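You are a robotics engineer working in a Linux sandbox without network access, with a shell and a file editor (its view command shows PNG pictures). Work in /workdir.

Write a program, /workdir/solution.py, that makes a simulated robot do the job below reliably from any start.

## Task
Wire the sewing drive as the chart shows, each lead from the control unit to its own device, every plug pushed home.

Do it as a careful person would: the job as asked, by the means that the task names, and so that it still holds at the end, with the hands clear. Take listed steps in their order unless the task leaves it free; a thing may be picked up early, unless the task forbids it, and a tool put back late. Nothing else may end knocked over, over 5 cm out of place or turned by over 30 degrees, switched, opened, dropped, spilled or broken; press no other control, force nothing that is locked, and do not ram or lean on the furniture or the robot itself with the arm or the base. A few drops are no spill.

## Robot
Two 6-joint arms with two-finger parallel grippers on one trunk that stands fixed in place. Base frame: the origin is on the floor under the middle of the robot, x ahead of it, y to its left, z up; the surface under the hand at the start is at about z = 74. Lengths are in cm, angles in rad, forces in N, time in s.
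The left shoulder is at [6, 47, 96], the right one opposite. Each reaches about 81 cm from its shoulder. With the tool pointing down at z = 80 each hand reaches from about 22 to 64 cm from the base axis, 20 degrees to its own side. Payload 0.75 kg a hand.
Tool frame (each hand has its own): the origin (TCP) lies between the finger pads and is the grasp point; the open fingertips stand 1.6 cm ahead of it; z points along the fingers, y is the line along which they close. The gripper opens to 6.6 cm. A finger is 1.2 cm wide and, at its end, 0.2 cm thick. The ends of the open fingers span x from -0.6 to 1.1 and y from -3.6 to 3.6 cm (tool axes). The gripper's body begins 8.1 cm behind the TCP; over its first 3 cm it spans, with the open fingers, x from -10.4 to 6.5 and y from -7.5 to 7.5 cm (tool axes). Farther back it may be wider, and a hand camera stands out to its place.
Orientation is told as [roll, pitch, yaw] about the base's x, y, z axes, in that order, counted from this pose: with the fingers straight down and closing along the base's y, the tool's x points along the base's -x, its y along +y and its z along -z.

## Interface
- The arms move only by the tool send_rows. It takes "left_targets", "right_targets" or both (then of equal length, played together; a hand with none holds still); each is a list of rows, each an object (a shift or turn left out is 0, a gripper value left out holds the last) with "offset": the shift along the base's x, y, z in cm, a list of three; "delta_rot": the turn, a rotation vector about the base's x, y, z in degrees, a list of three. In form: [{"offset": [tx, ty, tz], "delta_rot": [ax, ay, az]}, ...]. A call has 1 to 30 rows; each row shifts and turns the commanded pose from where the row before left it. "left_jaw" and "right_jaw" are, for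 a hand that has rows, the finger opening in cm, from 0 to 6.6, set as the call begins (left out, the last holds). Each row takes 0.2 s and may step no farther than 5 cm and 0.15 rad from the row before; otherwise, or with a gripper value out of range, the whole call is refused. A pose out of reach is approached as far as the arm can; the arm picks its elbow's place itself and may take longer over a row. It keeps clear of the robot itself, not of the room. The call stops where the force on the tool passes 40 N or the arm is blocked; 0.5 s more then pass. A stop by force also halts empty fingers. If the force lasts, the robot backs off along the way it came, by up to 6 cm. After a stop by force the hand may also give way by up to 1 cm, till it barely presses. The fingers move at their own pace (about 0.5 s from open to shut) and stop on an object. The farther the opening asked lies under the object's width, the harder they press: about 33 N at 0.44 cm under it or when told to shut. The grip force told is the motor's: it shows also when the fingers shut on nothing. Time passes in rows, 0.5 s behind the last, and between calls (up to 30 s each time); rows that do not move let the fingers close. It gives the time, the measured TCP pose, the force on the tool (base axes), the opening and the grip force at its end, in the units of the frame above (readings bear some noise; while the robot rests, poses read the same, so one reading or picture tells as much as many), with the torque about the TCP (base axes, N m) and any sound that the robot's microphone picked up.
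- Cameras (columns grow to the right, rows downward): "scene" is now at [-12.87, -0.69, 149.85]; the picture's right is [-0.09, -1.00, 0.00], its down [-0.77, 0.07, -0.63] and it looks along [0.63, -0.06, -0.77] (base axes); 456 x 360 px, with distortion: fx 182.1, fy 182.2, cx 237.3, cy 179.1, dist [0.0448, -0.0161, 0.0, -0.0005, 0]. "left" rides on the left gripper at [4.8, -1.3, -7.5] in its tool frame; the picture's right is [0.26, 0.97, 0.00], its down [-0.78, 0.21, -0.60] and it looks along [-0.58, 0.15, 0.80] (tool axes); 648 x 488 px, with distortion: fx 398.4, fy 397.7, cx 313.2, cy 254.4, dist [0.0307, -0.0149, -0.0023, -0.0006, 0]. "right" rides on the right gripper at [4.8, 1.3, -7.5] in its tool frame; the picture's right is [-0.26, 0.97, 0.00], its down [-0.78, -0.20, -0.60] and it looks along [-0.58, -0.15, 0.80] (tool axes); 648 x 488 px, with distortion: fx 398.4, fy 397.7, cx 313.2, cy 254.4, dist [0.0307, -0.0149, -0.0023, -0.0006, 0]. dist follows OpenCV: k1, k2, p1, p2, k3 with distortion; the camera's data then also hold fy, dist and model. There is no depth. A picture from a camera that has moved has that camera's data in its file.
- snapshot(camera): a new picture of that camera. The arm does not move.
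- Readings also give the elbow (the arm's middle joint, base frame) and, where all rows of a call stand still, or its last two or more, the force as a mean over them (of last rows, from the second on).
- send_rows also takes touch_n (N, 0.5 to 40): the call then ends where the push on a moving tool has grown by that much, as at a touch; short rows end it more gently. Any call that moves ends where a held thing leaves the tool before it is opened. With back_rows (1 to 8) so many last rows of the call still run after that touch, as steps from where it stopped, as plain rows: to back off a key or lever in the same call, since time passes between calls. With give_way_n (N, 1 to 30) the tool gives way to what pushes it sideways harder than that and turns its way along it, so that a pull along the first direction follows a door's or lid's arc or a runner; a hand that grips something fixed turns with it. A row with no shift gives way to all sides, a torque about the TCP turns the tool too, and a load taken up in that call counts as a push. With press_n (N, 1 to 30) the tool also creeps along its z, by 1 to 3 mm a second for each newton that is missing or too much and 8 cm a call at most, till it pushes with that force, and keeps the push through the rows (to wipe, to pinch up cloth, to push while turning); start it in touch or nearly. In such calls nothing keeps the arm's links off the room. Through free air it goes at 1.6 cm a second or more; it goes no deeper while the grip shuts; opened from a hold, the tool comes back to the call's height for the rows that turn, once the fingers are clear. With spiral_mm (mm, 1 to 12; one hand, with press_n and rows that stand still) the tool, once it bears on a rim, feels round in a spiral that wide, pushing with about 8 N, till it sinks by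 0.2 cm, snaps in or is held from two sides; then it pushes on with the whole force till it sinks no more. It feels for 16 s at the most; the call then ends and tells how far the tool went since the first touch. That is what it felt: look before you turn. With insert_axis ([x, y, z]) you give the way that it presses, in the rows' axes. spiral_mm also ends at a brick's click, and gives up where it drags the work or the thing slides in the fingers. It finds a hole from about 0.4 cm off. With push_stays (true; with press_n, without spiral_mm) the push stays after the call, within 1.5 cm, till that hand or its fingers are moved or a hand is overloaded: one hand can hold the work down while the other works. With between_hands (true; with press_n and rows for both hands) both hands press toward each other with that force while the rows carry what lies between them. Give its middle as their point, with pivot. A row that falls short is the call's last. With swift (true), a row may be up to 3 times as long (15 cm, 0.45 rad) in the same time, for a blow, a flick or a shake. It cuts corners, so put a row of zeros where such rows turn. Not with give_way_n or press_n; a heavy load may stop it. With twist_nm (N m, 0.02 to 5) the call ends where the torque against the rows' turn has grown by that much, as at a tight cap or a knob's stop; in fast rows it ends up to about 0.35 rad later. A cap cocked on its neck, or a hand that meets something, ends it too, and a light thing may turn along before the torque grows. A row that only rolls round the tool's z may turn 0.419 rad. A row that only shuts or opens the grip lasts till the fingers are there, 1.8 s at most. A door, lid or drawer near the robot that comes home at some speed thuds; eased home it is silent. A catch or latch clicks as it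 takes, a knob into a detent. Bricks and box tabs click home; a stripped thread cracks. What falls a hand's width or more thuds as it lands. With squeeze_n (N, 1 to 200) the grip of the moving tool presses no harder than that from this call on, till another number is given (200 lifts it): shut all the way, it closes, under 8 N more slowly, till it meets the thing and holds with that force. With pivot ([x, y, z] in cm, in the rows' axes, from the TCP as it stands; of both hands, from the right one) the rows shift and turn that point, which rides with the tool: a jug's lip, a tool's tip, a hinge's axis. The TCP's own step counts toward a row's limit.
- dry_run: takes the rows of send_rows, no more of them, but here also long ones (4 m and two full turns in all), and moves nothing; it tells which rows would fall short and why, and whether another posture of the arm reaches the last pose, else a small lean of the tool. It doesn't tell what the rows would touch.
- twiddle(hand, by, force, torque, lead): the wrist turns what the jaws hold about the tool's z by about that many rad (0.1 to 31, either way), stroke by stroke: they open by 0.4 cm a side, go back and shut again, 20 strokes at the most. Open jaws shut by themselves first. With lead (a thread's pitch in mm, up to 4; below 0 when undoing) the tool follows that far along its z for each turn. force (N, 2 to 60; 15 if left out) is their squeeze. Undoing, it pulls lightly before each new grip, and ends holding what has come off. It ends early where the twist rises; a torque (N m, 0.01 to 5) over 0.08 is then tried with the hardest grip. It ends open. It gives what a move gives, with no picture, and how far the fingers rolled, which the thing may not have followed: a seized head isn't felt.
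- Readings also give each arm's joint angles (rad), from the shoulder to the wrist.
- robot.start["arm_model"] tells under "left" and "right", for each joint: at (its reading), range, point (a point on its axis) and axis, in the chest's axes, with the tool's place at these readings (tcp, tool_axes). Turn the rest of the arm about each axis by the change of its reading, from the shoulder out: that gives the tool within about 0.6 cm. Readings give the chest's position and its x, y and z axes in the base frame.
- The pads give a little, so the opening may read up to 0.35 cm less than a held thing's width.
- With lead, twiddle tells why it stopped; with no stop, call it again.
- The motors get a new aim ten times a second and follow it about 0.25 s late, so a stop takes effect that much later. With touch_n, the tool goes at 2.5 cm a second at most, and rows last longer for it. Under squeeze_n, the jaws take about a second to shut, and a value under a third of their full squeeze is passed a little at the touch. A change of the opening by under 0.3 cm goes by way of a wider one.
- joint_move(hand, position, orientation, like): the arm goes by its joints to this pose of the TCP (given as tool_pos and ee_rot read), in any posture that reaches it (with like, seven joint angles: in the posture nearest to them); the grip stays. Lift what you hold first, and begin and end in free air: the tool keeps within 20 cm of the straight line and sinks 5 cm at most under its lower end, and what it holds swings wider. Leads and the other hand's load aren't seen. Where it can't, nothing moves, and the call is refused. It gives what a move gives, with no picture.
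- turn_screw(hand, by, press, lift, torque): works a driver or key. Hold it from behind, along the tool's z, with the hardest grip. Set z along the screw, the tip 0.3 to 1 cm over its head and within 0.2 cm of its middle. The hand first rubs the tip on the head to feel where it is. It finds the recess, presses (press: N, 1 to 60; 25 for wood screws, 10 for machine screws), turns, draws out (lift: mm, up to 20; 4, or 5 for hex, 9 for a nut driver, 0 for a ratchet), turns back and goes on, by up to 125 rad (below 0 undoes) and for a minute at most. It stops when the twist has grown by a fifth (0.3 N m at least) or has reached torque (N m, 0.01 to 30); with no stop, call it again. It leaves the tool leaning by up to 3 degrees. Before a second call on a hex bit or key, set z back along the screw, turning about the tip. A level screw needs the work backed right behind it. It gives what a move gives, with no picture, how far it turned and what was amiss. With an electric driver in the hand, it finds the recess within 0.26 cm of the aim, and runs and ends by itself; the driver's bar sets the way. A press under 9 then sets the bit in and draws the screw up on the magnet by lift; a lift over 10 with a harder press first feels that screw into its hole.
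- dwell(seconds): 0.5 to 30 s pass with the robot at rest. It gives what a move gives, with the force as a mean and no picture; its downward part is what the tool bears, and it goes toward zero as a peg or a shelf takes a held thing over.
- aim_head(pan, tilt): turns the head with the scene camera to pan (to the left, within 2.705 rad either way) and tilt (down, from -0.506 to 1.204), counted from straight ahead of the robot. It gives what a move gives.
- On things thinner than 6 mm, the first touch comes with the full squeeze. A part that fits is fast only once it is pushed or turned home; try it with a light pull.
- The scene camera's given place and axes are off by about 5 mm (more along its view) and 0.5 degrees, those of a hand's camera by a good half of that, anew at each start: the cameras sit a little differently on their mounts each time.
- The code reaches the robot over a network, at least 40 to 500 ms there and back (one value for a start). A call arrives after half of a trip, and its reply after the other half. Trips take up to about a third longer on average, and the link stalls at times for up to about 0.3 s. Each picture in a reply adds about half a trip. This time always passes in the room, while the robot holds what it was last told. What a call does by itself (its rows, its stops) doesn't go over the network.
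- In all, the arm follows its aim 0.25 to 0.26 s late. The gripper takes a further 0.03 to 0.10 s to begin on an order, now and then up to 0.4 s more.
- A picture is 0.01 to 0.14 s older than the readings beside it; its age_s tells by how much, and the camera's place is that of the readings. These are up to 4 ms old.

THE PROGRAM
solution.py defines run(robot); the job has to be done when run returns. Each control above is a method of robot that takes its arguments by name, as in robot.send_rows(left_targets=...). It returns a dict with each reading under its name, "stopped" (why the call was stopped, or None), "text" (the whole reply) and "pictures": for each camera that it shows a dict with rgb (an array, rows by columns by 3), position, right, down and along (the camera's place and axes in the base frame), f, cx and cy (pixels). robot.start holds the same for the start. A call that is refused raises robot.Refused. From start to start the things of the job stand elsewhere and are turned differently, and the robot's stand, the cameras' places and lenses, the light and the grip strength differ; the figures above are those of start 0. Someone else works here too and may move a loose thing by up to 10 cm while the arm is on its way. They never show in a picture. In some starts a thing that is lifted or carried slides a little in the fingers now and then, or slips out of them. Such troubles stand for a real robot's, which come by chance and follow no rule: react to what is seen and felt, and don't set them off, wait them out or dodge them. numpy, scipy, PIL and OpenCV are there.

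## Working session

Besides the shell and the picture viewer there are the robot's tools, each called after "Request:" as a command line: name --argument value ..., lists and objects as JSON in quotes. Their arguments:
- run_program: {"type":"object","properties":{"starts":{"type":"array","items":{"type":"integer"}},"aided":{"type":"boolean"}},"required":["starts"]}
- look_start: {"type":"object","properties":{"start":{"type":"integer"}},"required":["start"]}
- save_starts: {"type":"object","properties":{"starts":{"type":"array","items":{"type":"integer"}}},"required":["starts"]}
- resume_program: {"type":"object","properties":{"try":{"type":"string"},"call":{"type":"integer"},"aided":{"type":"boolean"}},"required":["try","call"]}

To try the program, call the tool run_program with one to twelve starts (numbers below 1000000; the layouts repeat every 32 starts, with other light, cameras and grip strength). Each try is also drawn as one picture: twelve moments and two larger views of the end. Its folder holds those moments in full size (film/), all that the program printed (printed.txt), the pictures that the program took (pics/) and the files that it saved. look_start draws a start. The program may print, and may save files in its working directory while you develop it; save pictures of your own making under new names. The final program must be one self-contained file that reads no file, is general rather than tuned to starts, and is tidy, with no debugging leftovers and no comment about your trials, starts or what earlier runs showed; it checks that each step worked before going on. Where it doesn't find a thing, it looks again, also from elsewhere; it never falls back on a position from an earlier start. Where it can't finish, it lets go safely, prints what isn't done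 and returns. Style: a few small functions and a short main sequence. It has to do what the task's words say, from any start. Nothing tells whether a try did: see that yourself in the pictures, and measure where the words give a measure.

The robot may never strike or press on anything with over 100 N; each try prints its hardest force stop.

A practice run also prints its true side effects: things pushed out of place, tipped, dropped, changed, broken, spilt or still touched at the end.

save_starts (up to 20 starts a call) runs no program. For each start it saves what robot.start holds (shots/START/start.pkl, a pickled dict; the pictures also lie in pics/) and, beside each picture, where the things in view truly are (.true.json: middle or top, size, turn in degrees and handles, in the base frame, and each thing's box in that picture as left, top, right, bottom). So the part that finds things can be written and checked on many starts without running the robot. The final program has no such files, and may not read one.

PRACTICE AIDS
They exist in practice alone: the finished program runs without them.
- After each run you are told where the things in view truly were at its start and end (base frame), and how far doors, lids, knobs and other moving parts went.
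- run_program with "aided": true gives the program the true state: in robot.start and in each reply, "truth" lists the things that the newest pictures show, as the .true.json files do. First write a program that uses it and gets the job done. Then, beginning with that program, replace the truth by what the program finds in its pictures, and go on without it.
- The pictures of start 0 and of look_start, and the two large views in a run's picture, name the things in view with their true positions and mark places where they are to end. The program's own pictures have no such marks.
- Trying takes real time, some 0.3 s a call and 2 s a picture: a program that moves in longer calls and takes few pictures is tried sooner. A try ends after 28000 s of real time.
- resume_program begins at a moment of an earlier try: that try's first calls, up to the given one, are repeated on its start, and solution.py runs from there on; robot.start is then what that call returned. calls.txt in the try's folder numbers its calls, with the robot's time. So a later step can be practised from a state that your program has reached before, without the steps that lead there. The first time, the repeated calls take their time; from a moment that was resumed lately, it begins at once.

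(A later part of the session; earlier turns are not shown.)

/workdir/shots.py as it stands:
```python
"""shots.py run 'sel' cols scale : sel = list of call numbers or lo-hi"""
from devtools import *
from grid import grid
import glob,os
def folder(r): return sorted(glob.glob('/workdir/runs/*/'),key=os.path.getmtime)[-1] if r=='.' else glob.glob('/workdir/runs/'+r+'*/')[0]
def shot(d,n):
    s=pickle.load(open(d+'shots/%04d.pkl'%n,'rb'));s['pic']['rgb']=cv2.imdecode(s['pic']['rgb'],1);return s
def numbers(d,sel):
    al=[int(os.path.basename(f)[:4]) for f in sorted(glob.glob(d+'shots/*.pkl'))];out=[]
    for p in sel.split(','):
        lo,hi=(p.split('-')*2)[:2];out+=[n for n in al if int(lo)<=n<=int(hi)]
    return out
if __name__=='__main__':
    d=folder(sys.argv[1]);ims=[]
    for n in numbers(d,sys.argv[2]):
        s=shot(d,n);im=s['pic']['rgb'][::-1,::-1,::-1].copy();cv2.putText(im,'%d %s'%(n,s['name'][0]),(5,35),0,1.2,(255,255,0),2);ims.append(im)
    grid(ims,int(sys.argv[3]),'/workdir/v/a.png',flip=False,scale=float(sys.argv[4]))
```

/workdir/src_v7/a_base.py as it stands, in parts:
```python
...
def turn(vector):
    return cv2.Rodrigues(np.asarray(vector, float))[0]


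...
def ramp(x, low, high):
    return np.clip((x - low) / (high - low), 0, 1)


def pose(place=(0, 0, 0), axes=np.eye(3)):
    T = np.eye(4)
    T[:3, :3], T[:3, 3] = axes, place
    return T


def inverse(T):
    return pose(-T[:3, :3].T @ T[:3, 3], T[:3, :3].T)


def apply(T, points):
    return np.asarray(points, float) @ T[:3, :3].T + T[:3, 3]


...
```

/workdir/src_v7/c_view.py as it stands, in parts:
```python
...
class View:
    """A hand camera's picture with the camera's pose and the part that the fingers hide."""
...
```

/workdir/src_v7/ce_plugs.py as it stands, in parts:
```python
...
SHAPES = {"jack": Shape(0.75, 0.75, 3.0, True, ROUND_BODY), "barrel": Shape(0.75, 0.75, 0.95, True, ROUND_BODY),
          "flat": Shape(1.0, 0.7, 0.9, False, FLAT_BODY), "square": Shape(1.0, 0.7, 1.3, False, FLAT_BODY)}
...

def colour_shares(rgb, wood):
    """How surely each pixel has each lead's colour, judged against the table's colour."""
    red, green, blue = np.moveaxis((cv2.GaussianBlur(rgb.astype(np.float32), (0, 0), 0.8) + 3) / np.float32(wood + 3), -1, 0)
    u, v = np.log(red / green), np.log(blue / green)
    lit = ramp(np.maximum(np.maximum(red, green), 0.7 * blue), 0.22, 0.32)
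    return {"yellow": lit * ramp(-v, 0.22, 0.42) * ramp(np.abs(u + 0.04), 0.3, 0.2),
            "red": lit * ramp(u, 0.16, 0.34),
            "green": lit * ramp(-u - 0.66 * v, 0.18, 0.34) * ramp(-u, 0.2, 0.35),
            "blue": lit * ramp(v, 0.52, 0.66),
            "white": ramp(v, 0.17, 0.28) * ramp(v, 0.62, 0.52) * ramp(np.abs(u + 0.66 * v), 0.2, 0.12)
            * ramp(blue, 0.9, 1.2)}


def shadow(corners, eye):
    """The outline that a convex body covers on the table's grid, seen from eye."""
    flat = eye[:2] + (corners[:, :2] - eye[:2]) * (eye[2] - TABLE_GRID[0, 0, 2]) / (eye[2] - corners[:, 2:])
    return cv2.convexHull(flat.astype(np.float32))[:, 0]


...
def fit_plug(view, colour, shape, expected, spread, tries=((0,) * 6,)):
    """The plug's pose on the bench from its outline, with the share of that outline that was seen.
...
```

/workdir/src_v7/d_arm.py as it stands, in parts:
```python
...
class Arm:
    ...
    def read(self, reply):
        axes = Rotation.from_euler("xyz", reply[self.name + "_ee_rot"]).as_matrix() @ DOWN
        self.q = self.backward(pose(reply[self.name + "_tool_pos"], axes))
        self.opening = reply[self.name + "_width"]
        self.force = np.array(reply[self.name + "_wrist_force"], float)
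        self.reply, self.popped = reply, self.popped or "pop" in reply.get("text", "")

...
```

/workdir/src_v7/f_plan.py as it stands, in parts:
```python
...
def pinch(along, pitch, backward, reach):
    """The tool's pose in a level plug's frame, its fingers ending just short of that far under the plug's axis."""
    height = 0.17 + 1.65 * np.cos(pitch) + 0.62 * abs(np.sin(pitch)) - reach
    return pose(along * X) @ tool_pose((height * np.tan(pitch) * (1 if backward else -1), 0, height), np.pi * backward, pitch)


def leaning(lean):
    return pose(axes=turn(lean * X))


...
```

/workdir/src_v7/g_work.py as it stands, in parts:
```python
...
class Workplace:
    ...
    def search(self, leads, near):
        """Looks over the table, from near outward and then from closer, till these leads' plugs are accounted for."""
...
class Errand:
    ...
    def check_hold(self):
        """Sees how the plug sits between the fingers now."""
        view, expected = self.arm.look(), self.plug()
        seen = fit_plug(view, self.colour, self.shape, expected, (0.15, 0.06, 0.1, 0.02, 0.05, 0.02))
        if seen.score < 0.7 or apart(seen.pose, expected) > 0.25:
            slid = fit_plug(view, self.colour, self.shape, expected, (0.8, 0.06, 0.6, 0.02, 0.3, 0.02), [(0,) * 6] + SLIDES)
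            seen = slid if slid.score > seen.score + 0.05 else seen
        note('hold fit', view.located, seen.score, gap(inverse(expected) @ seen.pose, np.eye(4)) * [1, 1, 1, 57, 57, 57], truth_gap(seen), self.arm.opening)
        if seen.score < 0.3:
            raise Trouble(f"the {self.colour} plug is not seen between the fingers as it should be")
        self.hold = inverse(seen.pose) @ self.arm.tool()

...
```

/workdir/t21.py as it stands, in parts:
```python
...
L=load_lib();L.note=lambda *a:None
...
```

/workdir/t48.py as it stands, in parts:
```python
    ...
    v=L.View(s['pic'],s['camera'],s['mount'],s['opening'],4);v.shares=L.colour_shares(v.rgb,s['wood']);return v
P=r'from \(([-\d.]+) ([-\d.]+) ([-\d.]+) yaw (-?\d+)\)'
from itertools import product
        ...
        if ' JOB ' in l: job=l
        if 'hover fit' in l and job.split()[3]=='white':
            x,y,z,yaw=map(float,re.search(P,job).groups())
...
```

View /workdir/v/a.png

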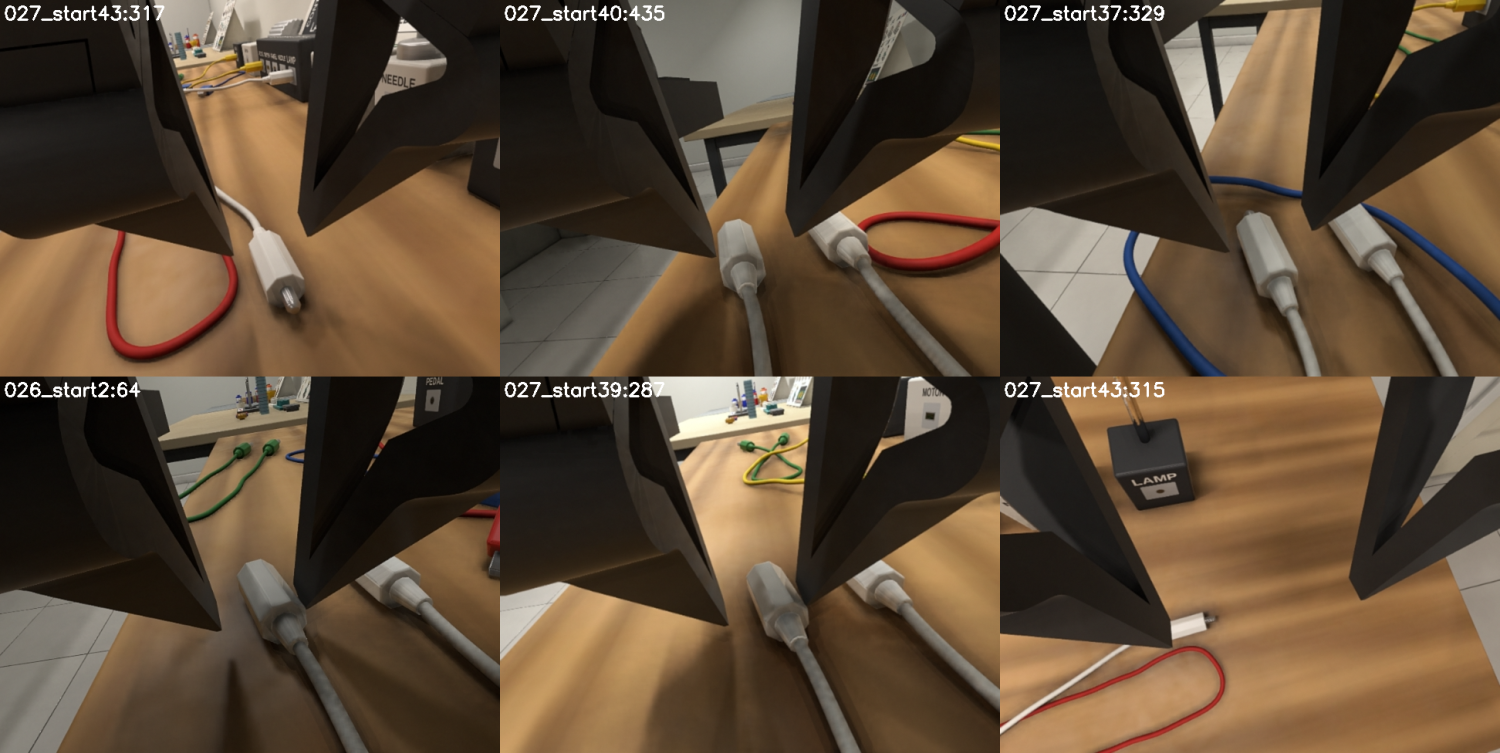

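```bash
cd /workdir && grep -l "replan reversed" runs/02[2-7]*/out.txt | wc -l; grep -B8 "replan reversed" runs/02[2-7]*/out.txt | grep JOB | cut -c1-120; cat > t49.py <<'E'
from t21 import *
import re,inspect
from itertools import product
src=open('src/ce_plugs.py').read()
def variant(lo,hi):
    ns=dict(vars(L));exec(src[src.index('def colour_shares'):src.index('def shadow')].replace('ramp(blue, 0.9, 1.2)','ramp(blue, %s, %s)'%(lo,hi)),ns);return ns['colour_shares']
V=[variant(.9,1.2),variant(.65,1.05),variant(.5,.9),variant(.4,1.2)]
P=r'from \(([-\d.]+) ([-\d.]+) ([-\d.]+) yaw (-?\d+)\)'
sh=L.SHAPES['barrel'];H=[];G=[]
for d in sorted(glob.glob('runs/02[67]_start*/')):
    for l in open(d+'out.txt'):
        if ' JOB ' in l: job=l;w=job.split();k=0
        if ('hover fit' in l or 'hold fit' in l) and w[3]=='white':
            x,y,z,yaw=map(float,re.search(P,job).groups());n=int(l.split()[0]);s=shot(d,n)
            v=L.View(s['pic'],s['camera'],s['mount'],s['opening'],4);r=[]
            for f in V:
                v.shares=f(v.rgb,s['wood'])
                if 'hover' in l:
                    T=L.pose((x,y,z),L.turn(np.radians(yaw)*L.Z));p=L.fit_plug(v,'white',sh,T,(0.4,0.4,0.12,0.08,0.05,0.15),[(0,)*6]+L.SLIDES[:2])
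                else:
                    T=s['tool']@L.inverse(L.pinch(float(w[8]),np.radians(float(w[10])),False,.75));p=L.fit_plug(v,'white',sh,T,(0.2,0.06,0.15,0.02,0.06,0.02))
                r.append(np.r_[p.score,L.gap(L.inverse(T)@p.pose,np.eye(4))*[1,1,1,57,57,57]])
            (H if 'hover' in l else G).append(r)
for A in map(np.array,(H,G)):
    print(len(A))
    for i in range(len(V)):
        print(i,'score pct',np.percentile(A[:,i,0],[0,5,10,25,50]).round(2),'mean',A[:,i,1:].mean(0).round(2),'mad',np.median(np.abs(A[:,i,1:]-np.median(A[:,i,1:],0)),0).round(2),'dev from v0',np.percentile(np.abs(A[:,i,1:4]-A[:,0,1:4]).max(1),[50,90]).round(2))
E
python t49.py
```

```text
0
44
0 score pct [0.15 0.39 0.45 0.72 0.86] mean [-0.04  0.01 -0.06 -0.99 -0.04  1.18] mad [0.06 0.05 0.02 0.8  0.42 2.13] dev from v0 [0. 0.]
1 score pct [0.25 0.41 0.54 0.72 0.88] mean [-0.03  0.01 -0.06 -1.34  0.    1.2 ] mad [0.07 0.05 0.02 0.85 0.43 2.04] dev from v0 [0.   0.04]
2 score pct [0.29 0.42 0.52 0.72 0.89] mean [-0.04  0.01 -0.06 -1.2  -0.03  1.2 ] mad [0.07 0.05 0.02 0.84 0.38 2.07] dev from v0 [0.   0.03]
3 score pct [0.23 0.41 0.5  0.73 0.88] mean [-0.03  0.01 -0.06 -1.36 -0.02  1.19] mad [0.07 0.05 0.02 0.89 0.35 2.04] dev from v0 [0.   0.05]
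77
0 score pct [0.   0.11 0.26 0.63 0.71] mean [-0.01  0.01 -0.03 -0.03 -1.44  0.09] mad [0.07 0.02 0.04 0.07 0.82 0.22] dev from v0 [0. 0.]
1 score pct [0.   0.07 0.26 0.65 0.75] mean [-0.01  0.01 -0.03 -0.05 -1.41  0.07] mad [0.07 0.02 0.04 0.06 0.82 0.19] dev from v0 [0.01 0.03]
2 score pct [0.   0.07 0.26 0.69 0.78] mean [-0.01  0.01 -0.03 -0.05 -1.41  0.08] mad [0.07 0.02 0.04 0.07 0.89 0.22] dev from v0 [0.01 0.03]
3 score pct [0.   0.11 0.26 0.69 0.78] mean [-0.01  0.01 -0.03 -0.04 -1.45  0.09] mad [0.06 0.02 0.04 0.07 0.71 0.23] dev from v0 [0.01 0.03]
```

```bash
cd /workdir && grep -n "FINGER\|HAND" -A3 src/b_rig.py src/c_view.py | head -70; cat src/a_base.py | sed -n 20,90p; cat t21.py | head -30
```

```text
src/b_rig.py:72:FINGER = [
src/b_rig.py-73-    np.array([(-0.62, 0, 1.65), (0.62, 0, 1.65), (-0.62, 0.25, 1.65), (0.62, 0.25, 1.65),
src/b_rig.py-74-              (-1.25, 0, -3), (-1.25, 2.0, -3), (1.8, 0, -3), (1.8, 2.0, -3),
src/b_rig.py-75-              (-1.8, 0, -7), (-1.8, 3, -7), (2.0, 0.2, -5.5), (2.0, 2.3, -5.5)]),
--
src/b_rig.py:89:HAND = np.concatenate([block((-2.5, -7.5, -11), (3, 7.5, -8.1)), block((3, -3, -12), (7, 3, -7)),
src/b_rig.py-90-                       block((-10.4, -2.2, -14.5), (-2.5, 2.2, -9)), block((-3, -3, -21), (3, 3, -11), 2.5)])
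src/b_rig.py:91:HAND_CORNERS = np.c_[HAND, np.ones(len(HAND))][ConvexHull(HAND).vertices]
src/b_rig.py:92:FINGER_POINTS = np.concatenate([s * FINGER[0][:4] + (1 - s) * FINGER[0][[4, 6, 5, 7]] for s in np.linspace(0.2, 0.8, 4)]
src/b_rig.py:93:                               + FINGER)
src/b_rig.py-94-# What stands on the bench, each as its lowest and highest corner: the boxes with a margin at their brows,
src/b_rig.py-95-# the treadle, the motor, the sensor's knob, the lamp's neck and head, and the leaning chart in steps.
src/b_rig.py-96-FIXTURES = [((x, b.y - b.half_width, z), (BOX_DEPTH + 0.5, b.y + b.half_width, b.height + 0.1))
--
src/c_view.py:18:            for part in FINGER:
src/c_view.py-19-                self.hide(apply(inverse(mount), (part + opening / 2 * Y) * [1, side, 1]), margin)
src/c_view.py-20-        grey = cv2.cvtColor(self.rgb, cv2.COLOR_RGB2GRAY).astype(np.float32)
src/c_view.py-21-        sharp, level = cv2.GaussianBlur(grey, (0, 0), 0.9), cv2.GaussianBlur(grey, (0, 0), 2.5) + 25

class Trouble(Exception):
    """A step did not work out."""


# ---------------------------------------------------------------- geometry

def turn(vector):
    return cv2.Rodrigues(np.asarray(vector, float))[0]


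def turn_of(matrix):
    return Rotation.from_matrix(matrix).as_rotvec()


def unit(v):
    return v / np.maximum(np.linalg.norm(v, axis=-1, keepdims=True), 1e-9)


def wrap(angle):
    return (angle + np.pi) % (2 * np.pi) - np.pi


def ramp(x, low, high):
    return np.clip((x - low) / (high - low), 0, 1)


def pose(place=(0, 0, 0), axes=np.eye(3)):
    T = np.eye(4)
    T[:3, :3], T[:3, 3] = axes, place
    return T


def inverse(T):
    return pose(-T[:3, :3].T @ T[:3, 3], T[:3, :3].T)


def apply(T, points):
    return np.asarray(points, float) @ T[:3, :3].T + T[:3, 3]


def shifted(T, by):
    return pose(T[:3, 3] + by, T[:3, :3])


def nudged(T, step):
    """T shifted by step[:3] and turned about its own place by step[3:]."""
    return pose(T[:3, 3] + step[:3], turn(step[3:]) @ T[:3, :3])


def gap(A, B):
    """The step that takes pose B to pose A."""
    return np.r_[A[:3, 3] - B[:3, 3], turn_of(A[:3, :3] @ B[:3, :3].T)]


def line(start, goal, stride):
    """Poses at most stride apart on the straight way to goal."""
    step = gap(goal, start)
    count = int(max(np.linalg.norm(step[:3]), 25 * np.linalg.norm(step[3:])) / stride - 0.01) + 1
    return [nudged(start, step * k / count) for k in range(1, count + 1)]


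def apart(A, B):
    return np.linalg.norm(A[:3, 3] - B[:3, 3])


def tool_pose(place, yaw=0.0, pitch=0.0, roll=0.0):
    """Fingers down, then leant sideways by roll and ahead by pitch, then turned by yaw."""
    return pose(place, turn(yaw * Z) @ turn(roll * X) @ turn(-pitch * Y) @ DOWN)


from shots import *
import gzip
L=load_lib();L.note=lambda *a:None
brief=lambda T:'(%.1f %.1f y%d)'%(*T[:2,3],np.degrees(np.arctan2(T[1,0],T[0,0])))
def load(run,k=0):
    d=folder(run);ck=sorted(glob.glob(d+'ck_*.pkl'),key=lambda f:int(f.split('_')[-1][:-4]))[k]
    p=pickle.load(gzip.open(ck,'rb'));[l.__dict__.update(tippings=getattr(l,"tippings",[]),bent=getattr(l,"bent",None),sockets=(l.circuit.unit_y,l.circuit.device.y),landings=getattr(l,'landings',[])) for l in p.leads.values()];return p
def draw(p,c,pts):
    cv2.polylines(p.table.cables[c].view(np.uint8),[L.cells_of(np.array(pts))],False,1,3)
if __name__=='__main__':
  for run in sys.argv[1:]:
    p=load(run);print(run,"base",p.arms[0].base()[:3,3])
    for k in range(18):
        t=time.time();j=p.planner.next_job()
        if j is L.NO_JOB: print('none',p.undone());break
        g=j.grasp;lead=p.leads[g.plug.colour]
        print('  %.0fs'%(time.time()-t),g.arm.name[0],g.plug.colour,'%.1f g%.1f'%(j.cost,g.cost),'a%.1f p%d'%(g.along,np.degrees(g.pitch)),brief(g.plug.pose),*(['spot',brief(j.spot)] if j.spot is not None else ['to',j.socket]),*(['land',brief(j.landing)] if j.landing is not None else []))
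        p.table.forget(g.plug);p.table.cables[g.plug.colour][:]=False;p.planner.in_hand=lead
        if j.socket is not None: lead.home.add(j.socket)
        if j.landing is not None: p.table.lose(lead);p.table.plugs.append(L.Plug(lead.colour,j.landing,1.0));lead.landings.append(j.landing)
        if j.spot is not None: p.table.plugs.append(L.Plug(lead.colour,j.spot,1.0))
        if not lead.empty_sockets():
            h=np.ptp(lead.sockets)/2;dp=np.sqrt(2*(42/np.pi)**2-h*h);a=np.linspace(0,np.pi,30)
            draw(p,lead.colour,np.c_[-4-dp*np.sin(a),np.mean(lead.sockets)+h*np.cos(a)])
```

```bash
cd /workdir && sed -n 68,102p src/b_rig.py; sed -n 1,48p src/c_view.py; cat devrun.py | sed -n 1,13p; sed -n 46,80p devrun.py; cat stub.py; cat ed.py; grep -n "def between" -A6 e61.py
```

```text
DRIVE_EDGES, CHART_EDGES = drive_edges(), chart_edges()

# One finger as convex parts in the tool frame, y counted outward from its pad.
FINGER = [
    np.array([(-0.62, 0, 1.65), (0.62, 0, 1.65), (-0.62, 0.25, 1.65), (0.62, 0.25, 1.65),
              (-1.25, 0, -3), (-1.25, 2.0, -3), (1.8, 0, -3), (1.8, 2.0, -3),
              (-1.8, 0, -7), (-1.8, 3, -7), (2.0, 0.2, -5.5), (2.0, 2.3, -5.5)]),
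    np.array([(1.9 + 0.95 * np.cos(a), y, -4.9 + 0.95 * np.sin(a))
              for a in np.arange(12) * np.pi / 6 for y in (0.5, 2.5)]
             + [(2, 0.9, -6.6), (1, 3.2, -6.6), (2, 3.2, -6.6)]),
]


def block(low, high, step=1.2):
    """Points on the faces of a box."""
    points = np.array(list(product(*[np.linspace(a, b, int((b - a) / step) + 2) for a, b in zip(low, high)])))
    return points[((points == low) | (points == high)).any(1)]


# The rest of the hand in the tool frame: its rail, its camera, the housing opposite that, and the wrist.
HAND = np.concatenate([block((-2.5, -7.5, -11), (3, 7.5, -8.1)), block((3, -3, -12), (7, 3, -7)),
                       block((-10.4, -2.2, -14.5), (-2.5, 2.2, -9)), block((-3, -3, -21), (3, 3, -11), 2.5)])
HAND_CORNERS = np.c_[HAND, np.ones(len(HAND))][ConvexHull(HAND).vertices]
FINGER_POINTS = np.concatenate([s * FINGER[0][:4] + (1 - s) * FINGER[0][[4, 6, 5, 7]] for s in np.linspace(0.2, 0.8, 4)]
                               + FINGER)
# What stands on the bench, each as its lowest and highest corner: the boxes with a margin at their brows,
# the treadle, the motor, the sensor's knob, the lamp's neck and head, and the leaning chart in steps.
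FIXTURES = [((x, b.y - b.half_width, z), (BOX_DEPTH + 0.5, b.y + b.half_width, b.height + 0.1))
            for b in BOXES for x, z in ((0, 0), (-0.5, b.height - 0.6))] + [
    ((0, 32.5, 0), (24, 41.5, 7)), ((5, 14, 0), (16, 32, 11.5)), ((0.4, -32.6, 0), (4.6, -28.4, 9.6)),
    ((1.6, -40.4, 0), (3.4, -38.6, 24)), ((4, -43, 14), (20, -31, 26)),
] + [((5.6 + 0.577 * z, -30, z), (40, 21, z + 4)) for z in range(0, 28, 4)]


# ---------------------------------------------------------------- pictures

def slopes_of(image):
    return np.stack([cv2.Sobel(image, -1, 1, 0), cv2.Sobel(image, -1, 0, 1)], -1) / 8


class View:
    """A hand camera's picture with the camera's pose and the part that the fingers hide."""

    def __init__(self, picture, camera, mount, opening, margin=4):
        self.rgb, self.camera, self.mount, self.opening = picture["rgb"], camera, mount, opening
        self.f = picture["f"]
        self.focal = np.array([self.f, picture.get("fy", self.f)])
        self.centre = np.array([picture["cx"], picture["cy"]])
        self.dist = picture.get("dist", np.zeros(5))
        self.hidden = np.zeros(self.rgb.shape[:2], np.float32)
        for side in (1, -1):
            for part in FINGER:
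                self.hide(apply(inverse(mount), (part + opening / 2 * Y) * [1, side, 1]), margin)
        grey = cv2.cvtColor(self.rgb, cv2.COLOR_RGB2GRAY).astype(np.float32)
        sharp, level = cv2.GaussianBlur(grey, (0, 0), 0.9), cv2.GaussianBlur(grey, (0, 0), 2.5) + 25
        self.slopes = np.dstack([slopes_of(sharp), level])

    def pixels(self, seen):
        """Pixels of points given in the camera's frame."""
        flat = np.clip(seen[..., :2] / np.maximum(seen[..., 2:], 0.3), -1.6, 1.6)
        x, y = flat[..., 0], flat[..., 1]
        k1, k2, p1, p2, k3 = self.dist
        r2 = np.minimum(x * x + y * y, 1.5)
        grow = 1 + r2 * (k1 + r2 * (k2 + r2 * k3))
        bent = np.stack([x * grow + 2 * p1 * x * y + p2 * (r2 + 2 * x * x),
                         y * grow + p1 * (r2 + 2 * y * y) + 2 * p2 * x * y], -1)
        return bent * self.focal + self.centre

    def hide(self, corners, margin):
        """Marks as hidden the convex body with these corners (camera frame)."""
        points = np.concatenate([(s * corners[:, None] + (1 - s) * corners).reshape(-1, 3) for s in (0, 0.2, 0.5)])
        points = points[(points[:, 2] > 0.8) & (np.abs(points[:, :2]).max(1) < 1.6 * points[:, 2])]
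        if len(points):
            hull = cv2.convexHull(self.pixels(points).round().astype(np.int32))
            cv2.fillConvexPoly(self.hidden, hull, 1)
            cv2.polylines(self.hidden, [hull], True, 1, 2 * margin)

    @staticmethod
    def sample(image, pixels, outside=0):
        grid = pixels.astype(np.float32).reshape(len(pixels), -1, 2)
        values = cv2.remap(image, grid, None, cv2.INTER_LINEAR, borderValue=(outside,) * 4)
        return values.reshape(pixels.shape[:-1] + image.shape[2:])
"""dev wrapper: logging, shots, checkpoints"""
from devtools import *
import devtools,os,traceback,gzip
ORIG={0:(48,-7),1:(48,3),2:(53,3),4:(53,8)}
def make(robot,n=0):
    L=load_lib();robot=Spy(robot,n);t0=time.time();st={'o':None,'arm':None}
    L.note=lambda *a: log(robot.n,*[('%.2f'%x if isinstance(x,(float,np.floating)) else x) for x in a])
    L.brief=lambda T:'(%.1f %.1f %.1f yaw %d)'%(*T[:3,3],np.degrees(np.arctan2(T[1,0],T[0,0])))
    def origin():
        for t in robot.truth or []:
            if t['name']=='wiring chart': st['o']=(np.array(t['centre']),np.radians(t['yaw']+90))
        if st['o'] is None: return None
        c,y=st['o'];return L.pose(c*[1,1,0]+74*L.Z,L.turn(y*L.Z))@L.pose((-17.4,4.5,0))
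    return L,robot
def run(robot):
    L,robot=make(robot)
    try: L.run(robot)
    except Exception: log(traceback.format_exc());raise
def resume(robot,run_,n):
    L,robot=make(robot,n)
    p=pickle.load(gzip.open('/workdir/runs/%s/ck_%d.pkl'%(run_,n),'rb'))
    for a in p.arms: a.robot=robot
    return L,robot,p
import os
os.environ['OPENBLAS_NUM_THREADS']='1'
import sys; sys.path.insert(0,'/workdir')
from devrun import run
def sub(f,a,b):
    f='/workdir/src/'+f if '/' not in f else f
    s=open(f).read();assert s.count(a)==1,(f,a,s.count(a));open(f,'w').write(s.replace(a,b))
2:def between(f,a,b,new):
3-    p='/workdir/src/'+f;s=open(p).read();i=s.index(a);j=s.index(b,i);open(p,'w').write(s[:i]+new+s[j:])
4-sub('e_table.py','''        self.bent = None   # the pose of a flat plug whose cable may have taken a bend that rolls it over
5-''','''        self.bent = None   # the pose of a flat plug that a lasting bend in its cable rolls over
6-''')
7-sub('g_work.py','''        self.lead.tippings, self.lead.bent = [], None if self.shape.round else self.job.spot
8-''','''        self.lead.tippings, self.lead.bent = [], None
```

```bash
cd /workdir && cat >> ed.py <<'E'
def between(f,a,b,new):
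    p='/workdir/src/'+f;s=open(p).read();assert s.count(a)==1,(a,s.count(a));i=s.index(a);j=s.index(b,i);open(p,'w').write(s[:i]+new+s[j:])
E
cat > t50.py <<'E'
from t21 import *
from scipy.spatial import cKDTree
rng=np.random.default_rng(0)
def dense(part,n=6000):
    w=rng.dirichlet(np.ones(len(part))*0.08,n);return w@part
F=np.concatenate([dense(p) for p in L.FINGER])
def fingers(op): f=F+op/2*L.Y;return np.r_[f,f*[1,-1,1]]
for a in (0.35,0.9):
  for back,p in ((0,10),(0,0),(0,-15),(0,-30),(1,0),(1,20),(1,35)):
    r=[]
    for b,q in ((-.55,10),(-.55,28),(-.55,40),(-.95,10),(-.95,28),(-.95,40)):
        A=L.leaning(np.pi/2)@L.pinch(a,np.radians(p),bool(back),1.0);B=L.pinch(b,np.radians(q),False,.7)
        d=min(cKDTree(L.apply(A,fingers(oa))).query(L.apply(B,fingers(ob)))[0].min() for oa,ob in((1.4,3.1),(2.4,2.0)))
        e=cKDTree(L.apply(A,np.r_[L.HAND,fingers(1.4)[::20]])).query(L.apply(B,L.HAND))[0].min()
        r.append('%.1f/%.1f'%(d,e))
    print(a,'back' if back else 'fwd ',p,*r)
E
python t50.py
```

```text
0.35 fwd  10 0.0/1.6 0.0/1.4 0.0/1.8 0.0/1.6 0.0/1.6 0.0/2.0
0.35 fwd  0 0.0/2.1 0.0/2.4 0.0/2.9 0.0/2.2 0.0/2.5 0.0/3.3
0.35 fwd  -15 0.0/2.8 0.0/3.9 0.0/5.2 0.0/2.9 0.2/4.1 0.2/5.5
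0.35 fwd  -30 0.0/3.5 0.2/5.8 0.3/7.2 0.2/3.8 0.5/6.2 0.6/7.4
0.35 back 0 0.0/2.2 0.0/2.6 0.0/3.3 0.0/2.2 0.0/2.7 0.1/3.7
0.35 back 20 0.0/3.0 0.1/4.8 0.2/6.4 0.2/3.1 0.5/5.1 0.6/6.7
0.35 back 35 0.1/4.2 0.3/6.8 0.5/8.6 0.4/4.5 0.7/7.2 0.8/9.0
0.9 fwd  10 0.0/1.7 0.0/1.7 0.0/2.0 0.0/1.8 0.0/1.8 0.0/2.3
0.9 fwd  0 0.0/2.3 0.0/2.6 0.0/3.4 0.0/2.2 0.2/2.7 0.2/3.7
0.9 fwd  -15 0.1/2.9 0.3/4.3 0.4/5.6 0.5/3.0 0.7/4.6 0.7/5.8
0.9 fwd  -30 0.4/3.9 0.7/6.3 0.7/7.5 0.7/4.1 1.0/6.7 1.0/7.8
0.9 back 0 0.0/2.3 0.1/2.8 0.2/3.8 0.2/2.3 0.4/3.0 0.5/4.0
0.9 back 20 0.3/3.2 0.6/5.3 0.7/6.9 0.7/3.3 1.0/5.6 1.0/7.3
0.9 back 35 0.5/4.6 0.8/7.3 0.9/9.1 0.9/4.9 1.1/7.7 1.2/9.5
```

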